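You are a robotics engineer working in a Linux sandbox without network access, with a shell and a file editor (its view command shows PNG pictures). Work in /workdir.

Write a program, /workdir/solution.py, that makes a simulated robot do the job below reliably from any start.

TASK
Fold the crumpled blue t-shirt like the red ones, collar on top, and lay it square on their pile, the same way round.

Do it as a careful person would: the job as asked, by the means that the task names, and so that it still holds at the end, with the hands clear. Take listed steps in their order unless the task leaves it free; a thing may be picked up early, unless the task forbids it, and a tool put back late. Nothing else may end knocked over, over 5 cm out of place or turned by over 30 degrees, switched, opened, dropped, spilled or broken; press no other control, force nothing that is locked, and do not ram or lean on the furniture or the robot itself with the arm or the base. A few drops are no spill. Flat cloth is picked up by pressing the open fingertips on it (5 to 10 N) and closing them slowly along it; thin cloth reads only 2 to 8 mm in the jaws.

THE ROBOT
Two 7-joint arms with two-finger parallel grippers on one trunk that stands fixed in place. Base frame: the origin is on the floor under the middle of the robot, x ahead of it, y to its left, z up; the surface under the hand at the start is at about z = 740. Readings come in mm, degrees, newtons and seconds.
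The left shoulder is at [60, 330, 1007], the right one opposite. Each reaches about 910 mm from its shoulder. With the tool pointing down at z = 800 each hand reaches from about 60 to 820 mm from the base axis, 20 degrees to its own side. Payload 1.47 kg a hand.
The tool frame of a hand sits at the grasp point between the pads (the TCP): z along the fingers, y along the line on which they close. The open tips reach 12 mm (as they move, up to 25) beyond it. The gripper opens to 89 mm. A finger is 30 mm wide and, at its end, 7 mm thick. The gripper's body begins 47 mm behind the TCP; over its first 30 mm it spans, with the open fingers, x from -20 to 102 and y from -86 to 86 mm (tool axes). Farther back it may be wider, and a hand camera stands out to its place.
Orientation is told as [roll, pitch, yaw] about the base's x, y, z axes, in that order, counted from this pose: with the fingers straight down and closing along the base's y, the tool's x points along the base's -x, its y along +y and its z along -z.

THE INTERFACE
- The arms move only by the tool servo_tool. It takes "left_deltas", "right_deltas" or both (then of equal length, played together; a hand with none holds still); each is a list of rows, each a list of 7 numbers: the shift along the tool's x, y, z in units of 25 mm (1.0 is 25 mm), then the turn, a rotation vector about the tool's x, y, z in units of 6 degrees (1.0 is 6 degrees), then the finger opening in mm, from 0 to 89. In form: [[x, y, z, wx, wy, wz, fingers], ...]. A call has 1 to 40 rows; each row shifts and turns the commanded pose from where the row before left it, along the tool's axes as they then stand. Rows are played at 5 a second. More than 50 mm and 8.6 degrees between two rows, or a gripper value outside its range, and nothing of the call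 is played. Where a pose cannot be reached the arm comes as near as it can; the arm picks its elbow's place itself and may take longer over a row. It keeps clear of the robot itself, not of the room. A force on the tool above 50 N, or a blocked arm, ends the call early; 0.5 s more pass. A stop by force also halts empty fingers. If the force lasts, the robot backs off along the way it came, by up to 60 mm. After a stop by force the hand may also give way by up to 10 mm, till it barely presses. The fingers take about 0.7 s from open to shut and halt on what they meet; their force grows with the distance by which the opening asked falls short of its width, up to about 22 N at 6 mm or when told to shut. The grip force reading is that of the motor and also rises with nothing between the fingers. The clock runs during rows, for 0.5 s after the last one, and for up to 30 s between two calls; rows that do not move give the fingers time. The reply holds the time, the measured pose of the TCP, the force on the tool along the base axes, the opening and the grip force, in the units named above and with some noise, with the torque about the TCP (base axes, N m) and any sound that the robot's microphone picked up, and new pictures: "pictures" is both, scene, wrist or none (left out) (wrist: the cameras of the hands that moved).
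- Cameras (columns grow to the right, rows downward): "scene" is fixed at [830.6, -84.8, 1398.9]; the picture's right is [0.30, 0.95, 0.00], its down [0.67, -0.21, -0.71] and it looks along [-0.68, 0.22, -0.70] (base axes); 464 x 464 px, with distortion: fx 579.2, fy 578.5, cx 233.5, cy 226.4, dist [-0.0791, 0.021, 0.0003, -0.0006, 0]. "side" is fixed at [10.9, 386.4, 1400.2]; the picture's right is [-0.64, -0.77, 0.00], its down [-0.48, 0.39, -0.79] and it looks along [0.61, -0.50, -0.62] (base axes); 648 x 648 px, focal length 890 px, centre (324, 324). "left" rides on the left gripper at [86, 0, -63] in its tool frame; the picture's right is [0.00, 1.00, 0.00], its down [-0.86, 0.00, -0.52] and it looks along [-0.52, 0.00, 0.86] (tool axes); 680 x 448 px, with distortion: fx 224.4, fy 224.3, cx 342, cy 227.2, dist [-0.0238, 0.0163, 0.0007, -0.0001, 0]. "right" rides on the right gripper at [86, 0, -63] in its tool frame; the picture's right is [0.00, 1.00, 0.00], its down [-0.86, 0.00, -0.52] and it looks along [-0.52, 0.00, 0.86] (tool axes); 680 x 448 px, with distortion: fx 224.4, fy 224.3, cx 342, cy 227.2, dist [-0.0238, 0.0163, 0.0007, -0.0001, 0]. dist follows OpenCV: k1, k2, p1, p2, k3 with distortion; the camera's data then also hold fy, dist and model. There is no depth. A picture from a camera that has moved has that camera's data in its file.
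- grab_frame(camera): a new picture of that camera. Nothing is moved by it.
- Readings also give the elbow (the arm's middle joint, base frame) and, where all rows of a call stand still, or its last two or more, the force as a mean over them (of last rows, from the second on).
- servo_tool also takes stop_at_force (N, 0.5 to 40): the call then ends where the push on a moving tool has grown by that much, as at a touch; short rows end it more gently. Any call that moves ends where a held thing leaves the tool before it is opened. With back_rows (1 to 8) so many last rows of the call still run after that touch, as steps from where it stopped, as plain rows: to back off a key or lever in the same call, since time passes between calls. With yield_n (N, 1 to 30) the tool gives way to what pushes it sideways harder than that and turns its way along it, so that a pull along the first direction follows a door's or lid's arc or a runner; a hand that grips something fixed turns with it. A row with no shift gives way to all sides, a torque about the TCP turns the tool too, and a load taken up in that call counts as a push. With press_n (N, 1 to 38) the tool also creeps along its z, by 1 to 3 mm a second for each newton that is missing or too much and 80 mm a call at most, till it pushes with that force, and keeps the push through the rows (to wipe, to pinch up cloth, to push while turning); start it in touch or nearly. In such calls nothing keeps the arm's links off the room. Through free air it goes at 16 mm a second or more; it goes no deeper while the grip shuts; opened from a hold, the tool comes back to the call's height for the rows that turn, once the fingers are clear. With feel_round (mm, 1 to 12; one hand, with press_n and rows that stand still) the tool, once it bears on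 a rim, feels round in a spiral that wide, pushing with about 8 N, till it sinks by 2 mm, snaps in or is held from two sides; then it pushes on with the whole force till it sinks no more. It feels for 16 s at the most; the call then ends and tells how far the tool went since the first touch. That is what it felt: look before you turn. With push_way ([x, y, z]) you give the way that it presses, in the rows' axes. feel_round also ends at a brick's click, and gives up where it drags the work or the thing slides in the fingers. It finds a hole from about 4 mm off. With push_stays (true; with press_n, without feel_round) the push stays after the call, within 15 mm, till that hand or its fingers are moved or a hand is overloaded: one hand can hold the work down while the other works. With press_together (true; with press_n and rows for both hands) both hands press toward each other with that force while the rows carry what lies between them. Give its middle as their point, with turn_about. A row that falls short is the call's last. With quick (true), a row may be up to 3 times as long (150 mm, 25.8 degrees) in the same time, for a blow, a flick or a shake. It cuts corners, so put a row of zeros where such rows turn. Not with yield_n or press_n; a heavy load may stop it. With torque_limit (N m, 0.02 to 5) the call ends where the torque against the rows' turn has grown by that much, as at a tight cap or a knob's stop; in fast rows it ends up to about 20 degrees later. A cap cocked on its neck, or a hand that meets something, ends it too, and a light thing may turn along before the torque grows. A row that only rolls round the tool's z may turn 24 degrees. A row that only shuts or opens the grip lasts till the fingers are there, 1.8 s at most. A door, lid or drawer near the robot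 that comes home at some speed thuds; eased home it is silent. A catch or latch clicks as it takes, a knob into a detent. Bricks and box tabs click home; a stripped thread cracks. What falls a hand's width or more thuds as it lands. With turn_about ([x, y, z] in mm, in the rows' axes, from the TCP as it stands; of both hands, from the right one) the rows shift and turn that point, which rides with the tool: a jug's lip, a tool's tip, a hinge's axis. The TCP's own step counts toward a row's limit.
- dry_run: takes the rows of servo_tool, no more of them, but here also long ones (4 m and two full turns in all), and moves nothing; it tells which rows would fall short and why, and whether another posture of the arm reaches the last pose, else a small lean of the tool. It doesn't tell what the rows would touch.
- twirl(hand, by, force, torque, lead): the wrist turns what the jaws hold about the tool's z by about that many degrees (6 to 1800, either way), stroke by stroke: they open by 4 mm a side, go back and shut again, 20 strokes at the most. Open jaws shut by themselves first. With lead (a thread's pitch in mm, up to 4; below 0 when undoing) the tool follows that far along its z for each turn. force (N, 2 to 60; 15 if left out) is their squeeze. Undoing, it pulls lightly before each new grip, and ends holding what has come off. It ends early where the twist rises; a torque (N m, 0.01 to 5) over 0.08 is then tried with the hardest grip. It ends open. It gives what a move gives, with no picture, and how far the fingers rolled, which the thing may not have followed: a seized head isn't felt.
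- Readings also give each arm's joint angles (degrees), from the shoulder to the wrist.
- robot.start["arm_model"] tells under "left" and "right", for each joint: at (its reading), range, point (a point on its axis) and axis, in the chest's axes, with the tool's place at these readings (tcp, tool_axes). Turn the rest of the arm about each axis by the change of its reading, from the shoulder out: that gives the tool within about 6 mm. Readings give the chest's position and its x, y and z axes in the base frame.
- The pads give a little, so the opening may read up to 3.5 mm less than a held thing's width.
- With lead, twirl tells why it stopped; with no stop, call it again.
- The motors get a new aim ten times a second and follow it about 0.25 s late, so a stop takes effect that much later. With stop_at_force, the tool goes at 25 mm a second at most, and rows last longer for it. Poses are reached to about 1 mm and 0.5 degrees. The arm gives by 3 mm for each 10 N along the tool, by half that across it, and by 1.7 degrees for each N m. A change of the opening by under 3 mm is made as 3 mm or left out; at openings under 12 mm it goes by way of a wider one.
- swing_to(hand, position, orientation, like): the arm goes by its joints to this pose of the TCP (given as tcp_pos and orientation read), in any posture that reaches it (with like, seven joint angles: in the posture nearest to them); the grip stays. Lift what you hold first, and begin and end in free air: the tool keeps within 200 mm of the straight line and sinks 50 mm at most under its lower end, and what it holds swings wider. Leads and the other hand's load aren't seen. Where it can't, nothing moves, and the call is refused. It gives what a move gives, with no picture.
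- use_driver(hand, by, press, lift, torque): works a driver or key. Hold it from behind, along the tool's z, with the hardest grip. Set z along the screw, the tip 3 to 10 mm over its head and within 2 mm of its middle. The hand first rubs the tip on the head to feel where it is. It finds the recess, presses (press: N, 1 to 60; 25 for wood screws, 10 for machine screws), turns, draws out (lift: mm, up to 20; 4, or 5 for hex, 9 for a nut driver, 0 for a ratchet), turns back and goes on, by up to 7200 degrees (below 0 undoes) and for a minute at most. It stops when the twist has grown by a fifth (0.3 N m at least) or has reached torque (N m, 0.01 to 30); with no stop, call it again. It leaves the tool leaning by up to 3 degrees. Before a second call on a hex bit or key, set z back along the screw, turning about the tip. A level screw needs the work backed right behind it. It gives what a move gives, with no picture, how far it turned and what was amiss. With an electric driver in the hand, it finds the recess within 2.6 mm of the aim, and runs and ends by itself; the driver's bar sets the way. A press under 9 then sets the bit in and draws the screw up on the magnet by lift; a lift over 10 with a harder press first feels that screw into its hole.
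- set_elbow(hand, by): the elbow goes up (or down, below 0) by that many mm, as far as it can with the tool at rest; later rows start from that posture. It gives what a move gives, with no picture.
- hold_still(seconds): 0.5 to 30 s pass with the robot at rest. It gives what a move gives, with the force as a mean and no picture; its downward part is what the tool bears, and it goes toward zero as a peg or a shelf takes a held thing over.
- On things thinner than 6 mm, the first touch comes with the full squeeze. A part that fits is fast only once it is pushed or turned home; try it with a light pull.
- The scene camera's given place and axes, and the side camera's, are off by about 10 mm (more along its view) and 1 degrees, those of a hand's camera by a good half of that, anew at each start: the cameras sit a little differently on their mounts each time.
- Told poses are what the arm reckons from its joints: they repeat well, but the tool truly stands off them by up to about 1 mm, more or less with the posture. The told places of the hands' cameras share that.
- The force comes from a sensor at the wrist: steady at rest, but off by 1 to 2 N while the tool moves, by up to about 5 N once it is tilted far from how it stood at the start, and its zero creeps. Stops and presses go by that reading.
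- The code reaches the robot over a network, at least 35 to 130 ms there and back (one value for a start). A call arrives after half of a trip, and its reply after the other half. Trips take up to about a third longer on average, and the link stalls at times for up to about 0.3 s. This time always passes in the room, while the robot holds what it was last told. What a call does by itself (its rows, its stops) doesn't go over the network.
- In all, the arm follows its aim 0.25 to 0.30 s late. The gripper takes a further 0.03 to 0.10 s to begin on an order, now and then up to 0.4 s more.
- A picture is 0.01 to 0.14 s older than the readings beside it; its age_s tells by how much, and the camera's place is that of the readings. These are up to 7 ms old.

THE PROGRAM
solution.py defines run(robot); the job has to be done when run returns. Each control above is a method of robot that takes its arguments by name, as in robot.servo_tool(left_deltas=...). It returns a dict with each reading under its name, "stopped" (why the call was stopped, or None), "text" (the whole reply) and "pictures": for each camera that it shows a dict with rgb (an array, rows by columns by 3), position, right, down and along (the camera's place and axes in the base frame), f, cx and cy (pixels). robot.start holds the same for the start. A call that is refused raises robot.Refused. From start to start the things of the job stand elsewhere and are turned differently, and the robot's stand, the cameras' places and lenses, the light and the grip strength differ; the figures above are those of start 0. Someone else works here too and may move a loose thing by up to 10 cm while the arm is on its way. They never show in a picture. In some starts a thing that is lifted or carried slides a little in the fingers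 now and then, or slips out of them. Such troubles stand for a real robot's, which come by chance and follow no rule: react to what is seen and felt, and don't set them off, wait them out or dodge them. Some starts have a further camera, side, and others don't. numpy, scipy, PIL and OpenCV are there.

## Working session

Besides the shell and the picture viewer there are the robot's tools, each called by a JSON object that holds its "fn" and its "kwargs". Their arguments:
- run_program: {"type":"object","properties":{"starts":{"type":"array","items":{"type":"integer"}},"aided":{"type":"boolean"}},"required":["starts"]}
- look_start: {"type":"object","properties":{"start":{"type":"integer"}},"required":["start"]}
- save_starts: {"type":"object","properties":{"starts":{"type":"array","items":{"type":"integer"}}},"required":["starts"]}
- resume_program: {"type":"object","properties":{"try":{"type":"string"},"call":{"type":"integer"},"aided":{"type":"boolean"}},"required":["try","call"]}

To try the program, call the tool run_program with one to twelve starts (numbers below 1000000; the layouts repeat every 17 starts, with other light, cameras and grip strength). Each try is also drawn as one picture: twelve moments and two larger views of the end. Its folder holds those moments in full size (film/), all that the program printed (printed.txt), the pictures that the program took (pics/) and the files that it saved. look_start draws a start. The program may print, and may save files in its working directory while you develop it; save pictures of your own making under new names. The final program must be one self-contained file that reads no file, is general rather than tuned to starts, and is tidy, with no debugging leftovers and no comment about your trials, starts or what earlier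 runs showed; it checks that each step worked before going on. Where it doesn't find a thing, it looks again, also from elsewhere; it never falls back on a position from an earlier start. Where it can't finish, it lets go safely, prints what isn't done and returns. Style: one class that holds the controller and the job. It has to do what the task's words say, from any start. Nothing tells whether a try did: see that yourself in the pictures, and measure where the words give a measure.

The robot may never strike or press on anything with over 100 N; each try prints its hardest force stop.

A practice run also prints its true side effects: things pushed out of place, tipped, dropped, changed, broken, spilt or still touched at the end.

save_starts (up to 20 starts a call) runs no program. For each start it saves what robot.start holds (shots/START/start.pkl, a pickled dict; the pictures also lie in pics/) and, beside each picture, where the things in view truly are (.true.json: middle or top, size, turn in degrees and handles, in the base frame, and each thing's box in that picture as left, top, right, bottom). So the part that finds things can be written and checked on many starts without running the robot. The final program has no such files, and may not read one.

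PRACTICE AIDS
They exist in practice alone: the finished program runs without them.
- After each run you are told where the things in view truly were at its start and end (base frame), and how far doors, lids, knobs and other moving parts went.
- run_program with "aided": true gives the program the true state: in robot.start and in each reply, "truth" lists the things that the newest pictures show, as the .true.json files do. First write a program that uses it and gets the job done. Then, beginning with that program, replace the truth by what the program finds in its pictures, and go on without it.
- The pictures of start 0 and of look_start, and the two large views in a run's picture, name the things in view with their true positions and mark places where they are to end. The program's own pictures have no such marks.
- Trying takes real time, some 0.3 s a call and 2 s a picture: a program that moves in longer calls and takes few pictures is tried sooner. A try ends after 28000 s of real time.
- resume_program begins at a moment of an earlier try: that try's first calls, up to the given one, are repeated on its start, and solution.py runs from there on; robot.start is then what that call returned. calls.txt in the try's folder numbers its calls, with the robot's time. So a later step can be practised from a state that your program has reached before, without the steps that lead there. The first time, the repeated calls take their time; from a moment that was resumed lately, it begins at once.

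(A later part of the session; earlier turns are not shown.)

```bash
cd /workdir; ls; cat mk.sh; cat v1.py; wc -l src/*.py; cat src/a_head.py src/b_ctrl.py
```

```text
e.py
e1.py
e2.py
e3.py
e4.py
e5.py
e6.py
e7.py
e8.py
e9.py
final.py
lib.py
m.py
mk.sh
mock.py
mont.py
orth.py
pics
runs
shots
solution.py
src
start0
t1.py
t2.py
t3.py
t4.py
t5.py
t6.py
t7.py
t8.py
t9.py
v
v1.py
w.py
#!/bin/bash
cd /workdir; cat src/[a-e]_*.py > final.py; cat final.py src/dev.py $1 > solution.py
k_=startno()//17
TRIES=4
TW,HEM_PATH=[(-10,HEM_PATH),(20,HEM_PATH),(-10,((-130,450),(-130,365),(-70,340),(290,70)))][k_%3]
LEAN,OPEN=[(35,26),(20,44)][k_//3%2]
def after(F):
    if np.linalg.norm(F.aim['right'][:2]-F.pile.centre)>150: return
    side_view(F,'a')
    if k_%2: return
    w=[]
    for v,u in((-85,-40),(-85,40),(-30,0),(25,0)):
        p=F.pile.centre+[v,u]; w+=[F.pose(p,h,0,(0,0),30) for h in(95,58,58,95)]
    F.go({'left':[F.clear_of_table('left',200),F.parked('left')],'right':[F.clear_of_table('right',200),w[0]]},**FAST); F.go({'right':w},**STEADY)
    side_view(F,'b')
   99 src/a_head.py
  228 src/b_ctrl.py
  166 src/c_see.py
  213 src/d_spread.py
   87 src/dev.py
  175 src/e_fold.py
  968 total
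"""Spread out a crumpled t-shirt, fold it like those on the pile and lay it on top of them.

Lengths are in mm and angles in degrees, in the base frame. A pose is the array
[x, y, z, heading, lean_x, lean_y, opening]: the point between the fingertips, the way
in which the hand's camera stands out, the way and angle by which the wrist leans from
upright, and the opening of the fingers.
"""
from types import SimpleNamespace

import cv2
import numpy as np
from scipy import ndimage
from scipy.optimize import least_squares, minimize
from scipy.spatial.transform import Rotation

SIDE = {'left': 1, 'right': -1}
OTHER = {'left': 'right', 'right': 'left'}
SHOULDER = {hand: np.array([60.0, 330.0 * side, 1007.0]) for hand, side in SIDE.items()}
TABLE = 740.0
TIP = 24.5                  # the nearly shut fingertips lie this far beyond the TCP
REACH = 632.0               # greatest span from the shoulder to the wrist
CAMERA = np.array([86.0, 0.0, -63.0])
FINGER_MARKS = np.array([[14, -48.8, 12], [-14.8, -44.7, 12], [14, 48.8, 12], [-14.8, 44.7, 12]])

FAST = dict(step=110, turn=22, quick=True)
STEADY = dict(step=44, turn=8)
GENTLE = dict(step=32, turn=8)

CELL = 2.0                  # plan views: columns run along x, rows along y
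CORNER = np.array([100.0, -1100.0])
GRID = CORNER + CELL * np.stack(np.meshgrid(np.arange(500), np.arange(1000)), -1)

# Half the outline of the flat shirt: (from the hem toward the collar, from the middle outward).
HALF_OUTLINE = [(0, 157), (252, 157), (252, 195), (330, 228), (392, 145), (432, 49), (424, 0)]
OUTLINE = np.array(HALF_OUTLINE + [(v, -u) for v, u in HALF_OUTLINE[-2::-1]], float)
LENGTH = 432.0


def unit(vector):
    return np.asarray(vector, float) / np.linalg.norm(vector)


def way(angle):
    return np.array([np.cos(np.radians(angle)), np.sin(np.radians(angle))])


def angle_of(vector):
    return np.degrees(np.arctan2(vector[1], vector[0]))


def left_of(vector):
    return np.array([-vector[1], vector[0]])


def wrap(angle, turn=360):
    return (angle + turn / 2) % turn - turn / 2


def tool_frame(pose):
    """The TCP and the tool's axes (as columns) at a pose."""
    turn = Rotation.from_rotvec([-pose[5], pose[4], 0], degrees=True)
    axes = (turn * Rotation.from_euler('z', pose[3], degrees=True)).as_matrix() * [1, -1, -1]
    return pose[:3] - TIP * axes[:, 2], axes


def project(picture, points):
    """Pixels of base-frame points; (-9, -9) for those far outside the picture."""
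    ray = (points - picture['position']) @ np.array([picture[k] for k in ('right', 'down', 'along')]).T
    x, y = (ray[..., k] / np.maximum(ray[..., 2], 1.0) for k in (0, 1))
    k1, k2, p1, p2, k3 = picture.get('dist', (0, 0, 0, 0, 0))
    r2 = x * x + y * y
    gain = 1 + r2 * (k1 + r2 * (k2 + r2 * k3))
    column = picture['cx'] + picture['f'] * (x * gain + 2 * p1 * x * y + p2 * (r2 + 2 * x * x))
    row = picture['cy'] + picture.get('fy', picture['f']) * (y * gain + 2 * p2 * x * y + p1 * (r2 + 2 * y * y))
    return np.where((r2 < 4)[..., None], np.stack([column, row], -1), -9.0)


def remounted(picture, error):
    """The picture with its camera shifted and turned by error, given in the camera's axes."""
    axes = np.array([picture[k] for k in ('right', 'down', 'along')]).T
    right, down, along = (axes @ Rotation.from_rotvec(error[3:], degrees=True).as_matrix()).T
    return dict(picture, position=picture['position'] + axes @ error[:3], right=right, down=down, along=along)


def largest_patch(mask):
    labels, count = ndimage.label(mask)
    return labels == 1 + np.argmax(np.bincount(labels.ravel())[1:]) if count else mask


def area(mask):
    return mask.sum() * CELL ** 2


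def mask_at(mask, points):
    """The values of a plan view's mask at points of the table."""
    cells = np.moveaxis((points - CORNER) / CELL, -1, 0)[::-1]
    return ndimage.map_coordinates(mask.astype(np.float32), cells, order=1) > 0.5


class ShirtFolder:
    """Drives both arms and does the job."""

    def __init__(self, robot):
        self.robot = robot
        self.now = robot.start
        self.aim = {hand: self.measured(hand, 89.0) for hand in SIDE}
        self.mount = {hand: np.zeros(6) for hand in SIDE}
        self.pile = None
        self.table_edge = None
        self.free_side = 1      # side of the pile on which the work is done; 1 is the left
        self.middle = 0.0       # y of the working place beside the pile
        self.collar_x = None    # x of the collar when the shirt lies ready to be folded

    # ------------------------------------------------------------------ moving

    def measured(self, hand, opening):
        """The pose that the newest readings tell."""
        tcp = np.array(self.now[hand + '_tcp_pos'], float)
        axes = Rotation.from_euler('xyz', self.now[hand + '_orientation'], degrees=True).as_matrix() * [-1, 1, -1]
        back = -axes[:, 2]
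        lean = back[:2] / max(np.linalg.norm(back[:2]), 1e-9) * np.degrees(np.arccos(np.clip(back[2], -1, 1)))
        heading = angle_of(Rotation.from_rotvec([lean[1], -lean[0], 0], degrees=True).apply(axes[:, 0]))
        wound = angle_of(tcp - SHOULDER[hand]) + SIDE[hand] * self.now[hand + '_joint angles'][6]
        return np.r_[tcp + TIP * axes[:, 2], wound + wrap(heading - wound), lean, opening]

    def force(self, hand):
        return np.array(self.now[hand + '_wrist_force'], float)

    def holds(self, hand):
        return self.aim[hand][6] == 0 and 1.8 < self.now[hand + '_gripper_width'] < 30

    @staticmethod
    def in_reach(hand, pose):
        tcp, axes = tool_frame(pose)
        wrist = tcp - 247 * axes[:, 2] - SHOULDER[hand]
        along = wrist @ axes[:, 2]
        return np.hypot(along, np.sqrt(max(wrist @ wrist - along ** 2, 0)) - 76) < REACH

    @staticmethod
    def pose(point, height, heading, lean=(0, 0), opening=0):
        """The pose whose lowest fingertip corner is at that height over the table."""
        pose = np.r_[point, TABLE + height, heading, lean, opening].astype(float)
        pose[2] += 14 * abs(tool_frame(pose)[1][2, 0])
        return pose

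    def reaching(self, hand, point, height, heading, lean=(0, 0), opening=0):
        """Like pose, with the wrist leaning toward its shoulder as far as the reach asks."""
        home = unit(SHOULDER[hand][:2] - point)
        for extra in range(0, 80, 2):
            pose = self.pose(point, height, heading, lean + extra * home, opening)
            if self.in_reach(hand, pose) or np.linalg.norm(pose[4:6]) > (66 if height < 150 else 80):
                break
        return pose

    def shifted(self, hand, shift, opening=None):
        """The hand's pose after a shift, leaning as far as the reach then asks."""
        pose = self.aim[hand]
        height = pose[2] - self.pose(pose[:2], 0, pose[3], pose[4:6])[2]
        return self.reaching(hand, pose[:2] + shift[:2], height + shift[2], pose[3], pose[4:6],
                             pose[6] if opening is None else opening)

    def play(self, tracks, pressing=False, **options):
        """Play one pose a row. True if every row ran."""
        for first in range(0, len(next(iter(tracks.values()))), 40):
            rows = {}
            for hand, track in tracks.items():
                rows[hand + '_deltas'] = []
                tcp, axes = tool_frame(self.aim[hand])
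                for pose in track[first:first + 40]:
                    next_tcp, next_axes = tool_frame(pose)
                    turn = Rotation.from_matrix(axes.T @ next_axes).as_rotvec(degrees=True)
                    rows[hand + '_deltas'].append(np.r_[(next_tcp - tcp) @ axes / 25, turn / 6, pose[6]].tolist())
                    tcp, axes = next_tcp, next_axes
            self.now = self.robot.servo_tool(**rows, **options)
            for hand, track in tracks.items():
                told = track[first:first + 40][-1]
                off = self.measured(hand, told[6]) - told
                if self.now['stopped'] or np.abs(off).max() > (15 if pressing else 4):
                    self.aim[hand] = told + off
                else:
                    self.aim[hand] = told if pressing else told + 0.6 * off
            if self.now['stopped']:
                return False
        return True

    def go(self, ways, step, turn, **options):
        """Move through waypoints, the hands in step with each other."""
        count = max(len(poses) for poses in ways.values())
        ways = {hand: np.array([self.aim[hand]] + poses + poses[-1:] * (count - len(poses)))
                for hand, poses in ways.items()}
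        tracks = {hand: [] for hand in ways}
        for k in range(count):
            legs = [poses[k + 1] - poses[k] for poses in ways.values()]
            rows = max(max(np.linalg.norm(leg[:3]) / step, np.linalg.norm(leg[3:6]) / turn) for leg in legs)
            rows = max(1, int(np.ceil(rows)))
            for hand, poses in ways.items():
                part = np.linspace(poses[k], poses[k + 1], rows + 1)[1:]
                part[:, 6] = poses[k + 1][6]
                tracks[hand] += list(part)
        return self.play(tracks, **options)

    def unwind(self, hand):
        """Swing the arm back into its plain posture if its shoulder joints have wound up against each other."""
        joints, tcp = self.now[hand + '_joint angles'], self.now[hand + '_tcp_pos']
        if abs(joints[2]) > 90:
            bearing = angle_of(tcp - SHOULDER[hand])
            plain = [-SIDE[hand] * bearing, 0, 0, joints[3], 0, 70, SIDE[hand] * (self.aim[hand][3] - bearing)]
            try:
                self.now = self.robot.swing_to(hand=hand, position=list(tcp), like=[float(angle) for angle in plain],
                                               orientation=list(self.now[hand + '_orientation']))
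            except self.robot.Refused:
                return
            self.aim[hand] = self.measured(hand, self.aim[hand][6])

    def clear_of_table(self, hand, height=130):
        return self.shifted(hand, [0, 0, max(0, TABLE + height - self.aim[hand][2])])

    def parked(self, hand):
        return self.reaching(hand, np.array([400, self.middle + 370 * SIDE[hand]]), 260, 0, opening=89)

    def view_pose(self, hand, point):
        """The pose from which the hand's camera has about 600 mm of table round the point in view."""
        for extra in range(40):
            tilt = 14 + min(extra, 12)
            camera = np.r_[point[0] + 12 - 11 * (tilt - 14), point[1], TABLE + 530]
            camera += 12 * max(0, extra - 12) * unit(SHOULDER[hand] - camera)
            pose = np.array([0, 0, 0, 0, -tilt, 0, 89.0])
            tcp, axes = tool_frame(pose)
            pose[:3] = camera - tcp - axes @ CAMERA
            if self.in_reach(hand, pose):
                break
        return pose

    # ------------------------------------------------------------------ gripping

    def grip_posture(self, hand, spot, roll):
        """Heading and lean with which the fingers close across the spot's edge, the outer one lowest.

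        The hand tilts about its closing line where the spot is far; if that is not
        enough, the closing line gives way.
        """
        near = angle_of(spot.edge - SHOULDER[hand][:2]) if spot.heading is None else spot.heading
        square = near + wrap(angle_of(spot.out) + 90 - near, 180)
        options = [(abs(swing - spot.swing) + 0.7 * (tilt - spot.tilt) + 0.6 * more, swing, tilt, more)
                   for swing in range(-70, 71, 10) for tilt in range(spot.tilt, 57, 4) for more in (0, 8, 16)]
        for _, swing, tilt, more in sorted(options):
            across = left_of(way(square + swing))
            lean = -tilt * way(square + swing) + min(roll + more, 24) * across * np.sign(across @ spot.out)
            if self.in_reach(hand, self.pose(spot.edge + (22 - spot.depth) * spot.out, 0, square + swing, lean)):
                return square + swing, lean
        return None

    def find_edge(self, hand, spot, within=25):
        """The spot's edge as the hand's newest picture shows it; None if it isn't there any more."""
        steps = np.arange(-within - 20.0, within + 21)
        points = spot.edge + steps[:, None, None] * spot.out + np.linspace(-12, 12, 13)[:, None] * left_of(spot.out)
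        blue = self.colours(self.now['pictures'][hand], hand, points, spot.thick).blue
        inside = np.nonzero(blue.sum(1) >= 3)[0]
        if len(inside) == 0 or abs(steps[inside[-1]]) > within:
            return None
        return spot.edge + steps[inside[-1]] * spot.out

    def pinch(self, spots, width=48, soft=False):
        """Take the cloth by its edge, one spot for each hand. True if every hand holds it.

        The inner finger pins the cloth at the spot's depth while the outer one slides in
        along the table and turns the edge up.
        """
        postures = {hand: self.grip_posture(hand, spot, np.degrees(spot.thick / width)) for hand, spot in spots.items()}
        if any(posture is None for posture in postures.values()):
            return False

        def at(hand, opening, height):
            spot, (heading, lean) = spots[hand], postures[hand]
            axes = tool_frame(self.pose(spot.edge, 0, heading, lean))[1]
            outward = axes[:, 1] * np.sign(axes[:2, 1] @ spot.out)
            point = spot.edge - spot.depth * spot.out + outward[:2] * opening / 2
            point = point + axes[:2, 0] * np.clip(56 * axes[2, 0], -14, 14)
            return self.pose(point, height + abs(outward[2]) * opening / 2, heading, lean, opening)

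        ways = {}
        for hand in SIDE:
            if hand in spots:
                hover = at(hand, width, 75)
                beside = hover + [0, 70 * SIDE[hand] * (len(spots) - 1), 70, 0, 0, 0, 0]
                ways[hand] = [self.clear_of_table(hand), beside, hover]
            elif np.linalg.norm(self.aim[hand][:3] - self.parked(hand)[:3]) > 30:
                ways[hand] = [self.clear_of_table(hand), self.parked(hand)]
        self.go(ways, **FAST, pictures='wrist')
        for hand, spot in spots.items():
            edge = self.find_edge(hand, spot)
            if edge is None or np.linalg.norm(self.aim[hand][:3] - ways[hand][-1][:3]) > 20:
                return False
            spot.edge = edge

        idle = {hand: self.force(hand)[2] for hand in spots}
        low = {hand: -1.5 for hand in spots}
        tracks = {hand: [at(hand, width, height) for height in (50, 24, 8, 1, -1.5, -1.5)] for hand in spots}
        for _ in range(5):
            if not self.play(tracks, pressing=True):
                return False
            light = [hand for hand in spots if self.force(hand)[2] - idle[hand] < 3]
            if not light:
                break
            for hand in light:
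                low[hand] -= 1.2
            tracks = {hand: [at(hand, width, low[hand])] for hand in spots}
        shares = np.r_[np.linspace(1, 0, 8 if soft else 5), 0]
        tracks = {hand: [np.r_[at(hand, width * ahead, low[hand] + (1 - ahead) ** 2 * spot.ease)[:6], width * share]
                         for share, ahead in zip(shares, np.r_[shares[1:], 0])] for hand, spot in spots.items()}
        done = self.play(tracks, pressing=True, **(dict(press_n=8) if soft else {}))
        if soft:
            self.aim.update({hand: self.measured(hand, 0) - [0, 0, 2, 0, 0, 0, 0] for hand in spots})
        return done and all(self.holds(hand) for hand in spots)

    def let_go(self):
        """Open the fingers that are shut and take the hands up."""
        ways = {hand: [self.shifted(hand, [0, 0, 2], 40), self.shifted(hand, [0, 0, 6], 40),
                       self.shifted(hand, [0, 0, 70], 40)] for hand in SIDE if self.aim[hand][6] == 0}
        if ways:
            self.go(ways, **STEADY)

    @staticmethod
    def spot(edge, out, depth=26, thick=3, heading=None, swing=0, tilt=0, ease=1):
        """A place to grip: a point of the edge, the way out from the cloth, and the posture wished for."""
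        return SimpleNamespace(edge=edge, out=unit(out), depth=depth, thick=thick, heading=heading, swing=swing, tilt=tilt, ease=ease)
```

```bash
cd /workdir; cat src/c_see.py
```

```text
    # ------------------------------------------------------------------ seeing

    def calibrate(self, hand, picture):
        """Find how the camera sits on its mount from where it sees the open fingertips."""
        zoom, origin = 4, np.array([int(picture['cx']) - 190, int(picture['cy']) + 15])
        crop = picture['rgb'][origin[1]:origin[1] + 130, origin[0]:origin[0] + 380].max(2).astype(np.float32)
        light = cv2.resize(crop, None, fx=zoom, fy=zoom, interpolation=cv2.INTER_CUBIC)
        black = np.percentile(light, 8)
        darker = light < (ndimage.maximum_filter(light, 6 * zoom + 1) + black) / 2
        marks = []
        for side in (-1, 1):
            finger = largest_patch((light < black + 22) & (side * (np.arange(380 * zoom) - 190 * zoom) > 0))
            rows, columns = np.nonzero(finger | darker & ndimage.maximum_filter(finger, 3 * zoom + 1))
            if len(rows) == 0:
                return False
            end = rows < rows.min() + 65 * zoom
            inmost = (side * columns[end]).min()
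            marks += [(columns[rows < rows.min() + 2 * zoom].mean(), rows.min()),
                      (side * inmost, rows[end & (side * columns < inmost + 1.5 * zoom)].mean())]
        marks = (np.array(marks) + 0.5) / zoom - 0.5 + origin
        tcp, axes = tool_frame(self.measured(hand, 89))
        weight = np.array([[1.5, 2.5], [2.5, 0.75]] * 2)
        fit = least_squares(lambda error: np.r_[
            ((project(remounted(picture, error), tcp + FINGER_MARKS @ axes.T) - marks) * weight).ravel(),
            error / [4, 4, 8, 0.6, 0.6, 0.6]], np.zeros(6))
        if fit.cost < 20:
            self.mount[hand] = fit.x
        return fit.cost < 20

    def colours(self, picture, hand, points, height):
        """What colour the picture shows at points that lie that high over the table."""
        rgb = cv2.GaussianBlur(picture['rgb'], (3, 3), 0).astype(np.float32)
        pale = rgb[::4, ::4].reshape(-1, 3)
        pale = pale[(pale.max(1) > 60) & (pale.min(1) > 0.66 * pale.max(1))]
        if len(pale):
            rgb *= 150 / np.median(pale, 0)
        points = np.concatenate([points, np.full(points.shape[:2] + (1,), TABLE + height)], -1)
        pixels = project(remounted(picture, self.mount[hand]), points).astype(np.float32)
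        r, g, b = np.moveaxis(cv2.remap(rgb, pixels, None, cv2.INTER_LINEAR), -1, 0)
        bright = np.maximum(np.maximum(r, g), b)
        return SimpleNamespace(
            blue=(b - r > 0.22 * (b + r + 20)) & (b > 1.05 * g),
            red=(r - g > 0.22 * (r + g + 20)) & (r > 1.9 * b),
            yellow=(g - b > 0.42 * (g + b + 20)) & (r > g) & (g > 0.66 * r),
            bare=(bright > 75) & (np.minimum(np.minimum(r, g), b) > 0.78 * bright),
            seen=bright > 0)

    def shirt_in(self, picture, hand, height=4):
        """The blue shirt in plan view, or None."""
        plan = self.colours(picture, hand, GRID, height)
        mask = largest_patch(ndimage.binary_opening(plan.blue))
        if area(mask) < 8000:
            return None
        yellow = plan.yellow & ndimage.maximum_filter(mask, 21)
        mask |= ndimage.binary_closing(mask | yellow, iterations=3) & ndimage.maximum_filter(yellow, 9)
        mask = largest_patch(ndimage.binary_fill_holes(mask))
        rim = cv2.findContours(mask.astype(np.uint8), cv2.RETR_EXTERNAL, cv2.CHAIN_APPROX_NONE)[0][0]
        return SimpleNamespace(mask=mask, rim=CORNER + CELL * rim[:, 0], centre=GRID[mask].mean(0),
                               face_up=area(yellow) > 120,
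                               whole=not (ndimage.binary_dilation(mask, iterations=3) & ~plan.seen).any())

    def picture_of(self, point):
        """A picture from above by the nearer hand, with the other one out of the way."""
        hand = 'left' if point[1] > 0 else 'right'
        self.go({each: [self.clear_of_table(each), self.view_pose(each, point) if each == hand else self.parked(each)]
                 for each in SIDE}, **FAST)
        for each in SIDE:
            self.unwind(each)
        return hand, self.robot.grab_frame(camera=hand)['pictures'][hand]

    def look(self, point, height=4):
        """Look down on the shirt, which is thought to be near the point."""
        guesses = [point + shift for shift in ((0, 0), (0, 300), (0, -300), (-150, 0), (150, 0))]
        for attempt in range(5):
            point = guesses.pop(0)
            hand, picture = self.picture_of(point)
            shirt = self.shirt_in(picture, hand, height)
            if shirt is not None:
                middle = (shirt.rim.min(0) + shirt.rim.max(0)) / 2
                if attempt > 1 or shirt.whole and np.abs(middle - point).max() < 130:
                    return shirt
                guesses.insert(0, middle)
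        raise RuntimeError('the blue shirt is not to be seen')

    def print_in(self, picture, hand):
        """Place, turn and size of the yellow print on the pile, or None."""
        plan = self.colours(picture, hand, GRID, 41)
        mask = largest_patch(plan.yellow & ndimage.binary_fill_holes(plan.red | ~plan.seen)
                             & ndimage.maximum_filter(plan.red, 21))
        mask = ndimage.binary_fill_holes(mask)
        if not 2000 < area(mask) < 5000:
            return None
        (xx, xy), (_, yy) = np.cov(GRID[mask].T)
        return SimpleNamespace(centre=GRID[mask].mean(0), angle=angle_of([xx - yy, 2 * xy]) / 2, area=area(mask))

    def pile_in(self, picture, hand):
        """The pile of red shirts: its middle, the way its collar points and its print, or None."""
        mark = self.print_in(picture, hand)
        if mark is None:
            return None
        plan = self.colours(picture, hand, GRID, 34)
        near = np.linalg.norm(GRID - mark.centre, axis=-1) < 230
        mask = largest_patch(ndimage.binary_opening(ndimage.binary_fill_holes(plan.red & near), iterations=4))
        if not 30000 < area(mask) < 52000:
            return None
        centre, size, turn = cv2.minAreaRect(GRID[mask].astype(np.float32))
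        collar = angle_of(np.array(centre) - mark.centre)
        return SimpleNamespace(centre=np.array(centre), angle=collar + wrap(turn - collar, 90), mark=mark,
                               length=max(size), width=min(size))

    def edge_in(self, picture, hand, y):
        """x of the table's near edge, or None."""
        xs = np.arange(self.pile.centre[0] + 100, 60, -2.0)
        points = np.stack(np.meshgrid(xs, y + np.arange(-150.0, 151, 10)), -1)
        plan = self.colours(picture, hand, points, 0)
        off = ~(plan.bare | plan.blue) & plan.seen
        beyond = np.nonzero(ndimage.minimum_filter1d(off.mean(0), 9, origin=-4) > 0.7)[0]
        return xs[beyond[0]] if len(beyond) else None

    @staticmethod
    def match_outline(shirt):
        """Lay the flat shirt's outline over what is seen: overlap (0 to 1), hem middle, way to the collar."""
        points = GRID[::3, ::3][shirt.mask[::3, ::3]]
        pattern = np.zeros((480, 480), np.uint8)
        cv2.fillPoly(pattern, [np.round(OUTLINE + [20, 240]).astype(np.int32)], 1)
        smooth = cv2.GaussianBlur(pattern.astype(np.float32), (0, 0), 4)
        middle = np.argwhere(pattern)[:, 1].mean() - 20

        def miss(guess):
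            along = way(guess[2])
            local = (points - guess[:2]) @ np.array([left_of(along), along]).T + [240, 20]
            both = ndimage.map_coordinates(smooth, local.T, order=1).sum() * (3 * CELL) ** 2
            return -both / (pattern.sum() + area(shirt.mask) - both)

        guesses = sorted((np.r_[shirt.centre - middle * way(turn), turn] for turn in range(0, 360, 12)), key=miss)
        best = min((minimize(miss, guess, method='Nelder-Mead', options=dict(
            initial_simplex=guess + np.vstack([np.zeros(3), np.diag([20, 20, 5])]), xatol=0.5, fatol=1e-3))
            for guess in guesses[:6]), key=lambda result: result.fun)
        return SimpleNamespace(overlap=-best.fun, hem=best.x[:2], along=way(best.x[2]))

    @staticmethod
    def profile(shirt, origin, along):
        """The shirt's edges in a frame with v from origin along that way and u to the left of it.

        sides(a, b) gives the two outermost u for each v from a to b, ends(a, b) the two
        outermost v for each u from a to b; they are nan where there is no cloth.
        """
        v, u = np.meshgrid(np.arange(-150.0, 600), np.arange(-320.0, 321))
        cloth = mask_at(shirt.mask, origin + v[..., None] * along + u[..., None] * left_of(along))

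        def extremes(values, axis, first):
            table = np.array([np.where(cloth, values, 1e4).min(axis), np.where(cloth, values, -1e4).max(axis)])
            table[:, ~cloth.any(axis)] = np.nan
            return lambda a, b: table[:, int(a) - first:int(b) - first + 1]

        return SimpleNamespace(sides=extremes(u, 0, -150), ends=extremes(v, 1, -320),
                               at=lambda v, u: origin + v * along + u * left_of(along))

    @staticmethod
    def extreme(shirt, out):
        """The point of the shirt that lies farthest out that way."""
        depth = shirt.rim @ out
        front = shirt.rim[depth > depth.max() - 5]
        front = front[np.linalg.norm(front - shirt.rim[depth.argmax()], axis=1) < 45].mean(0)
        return front + (depth.max() - front @ out) * out
```

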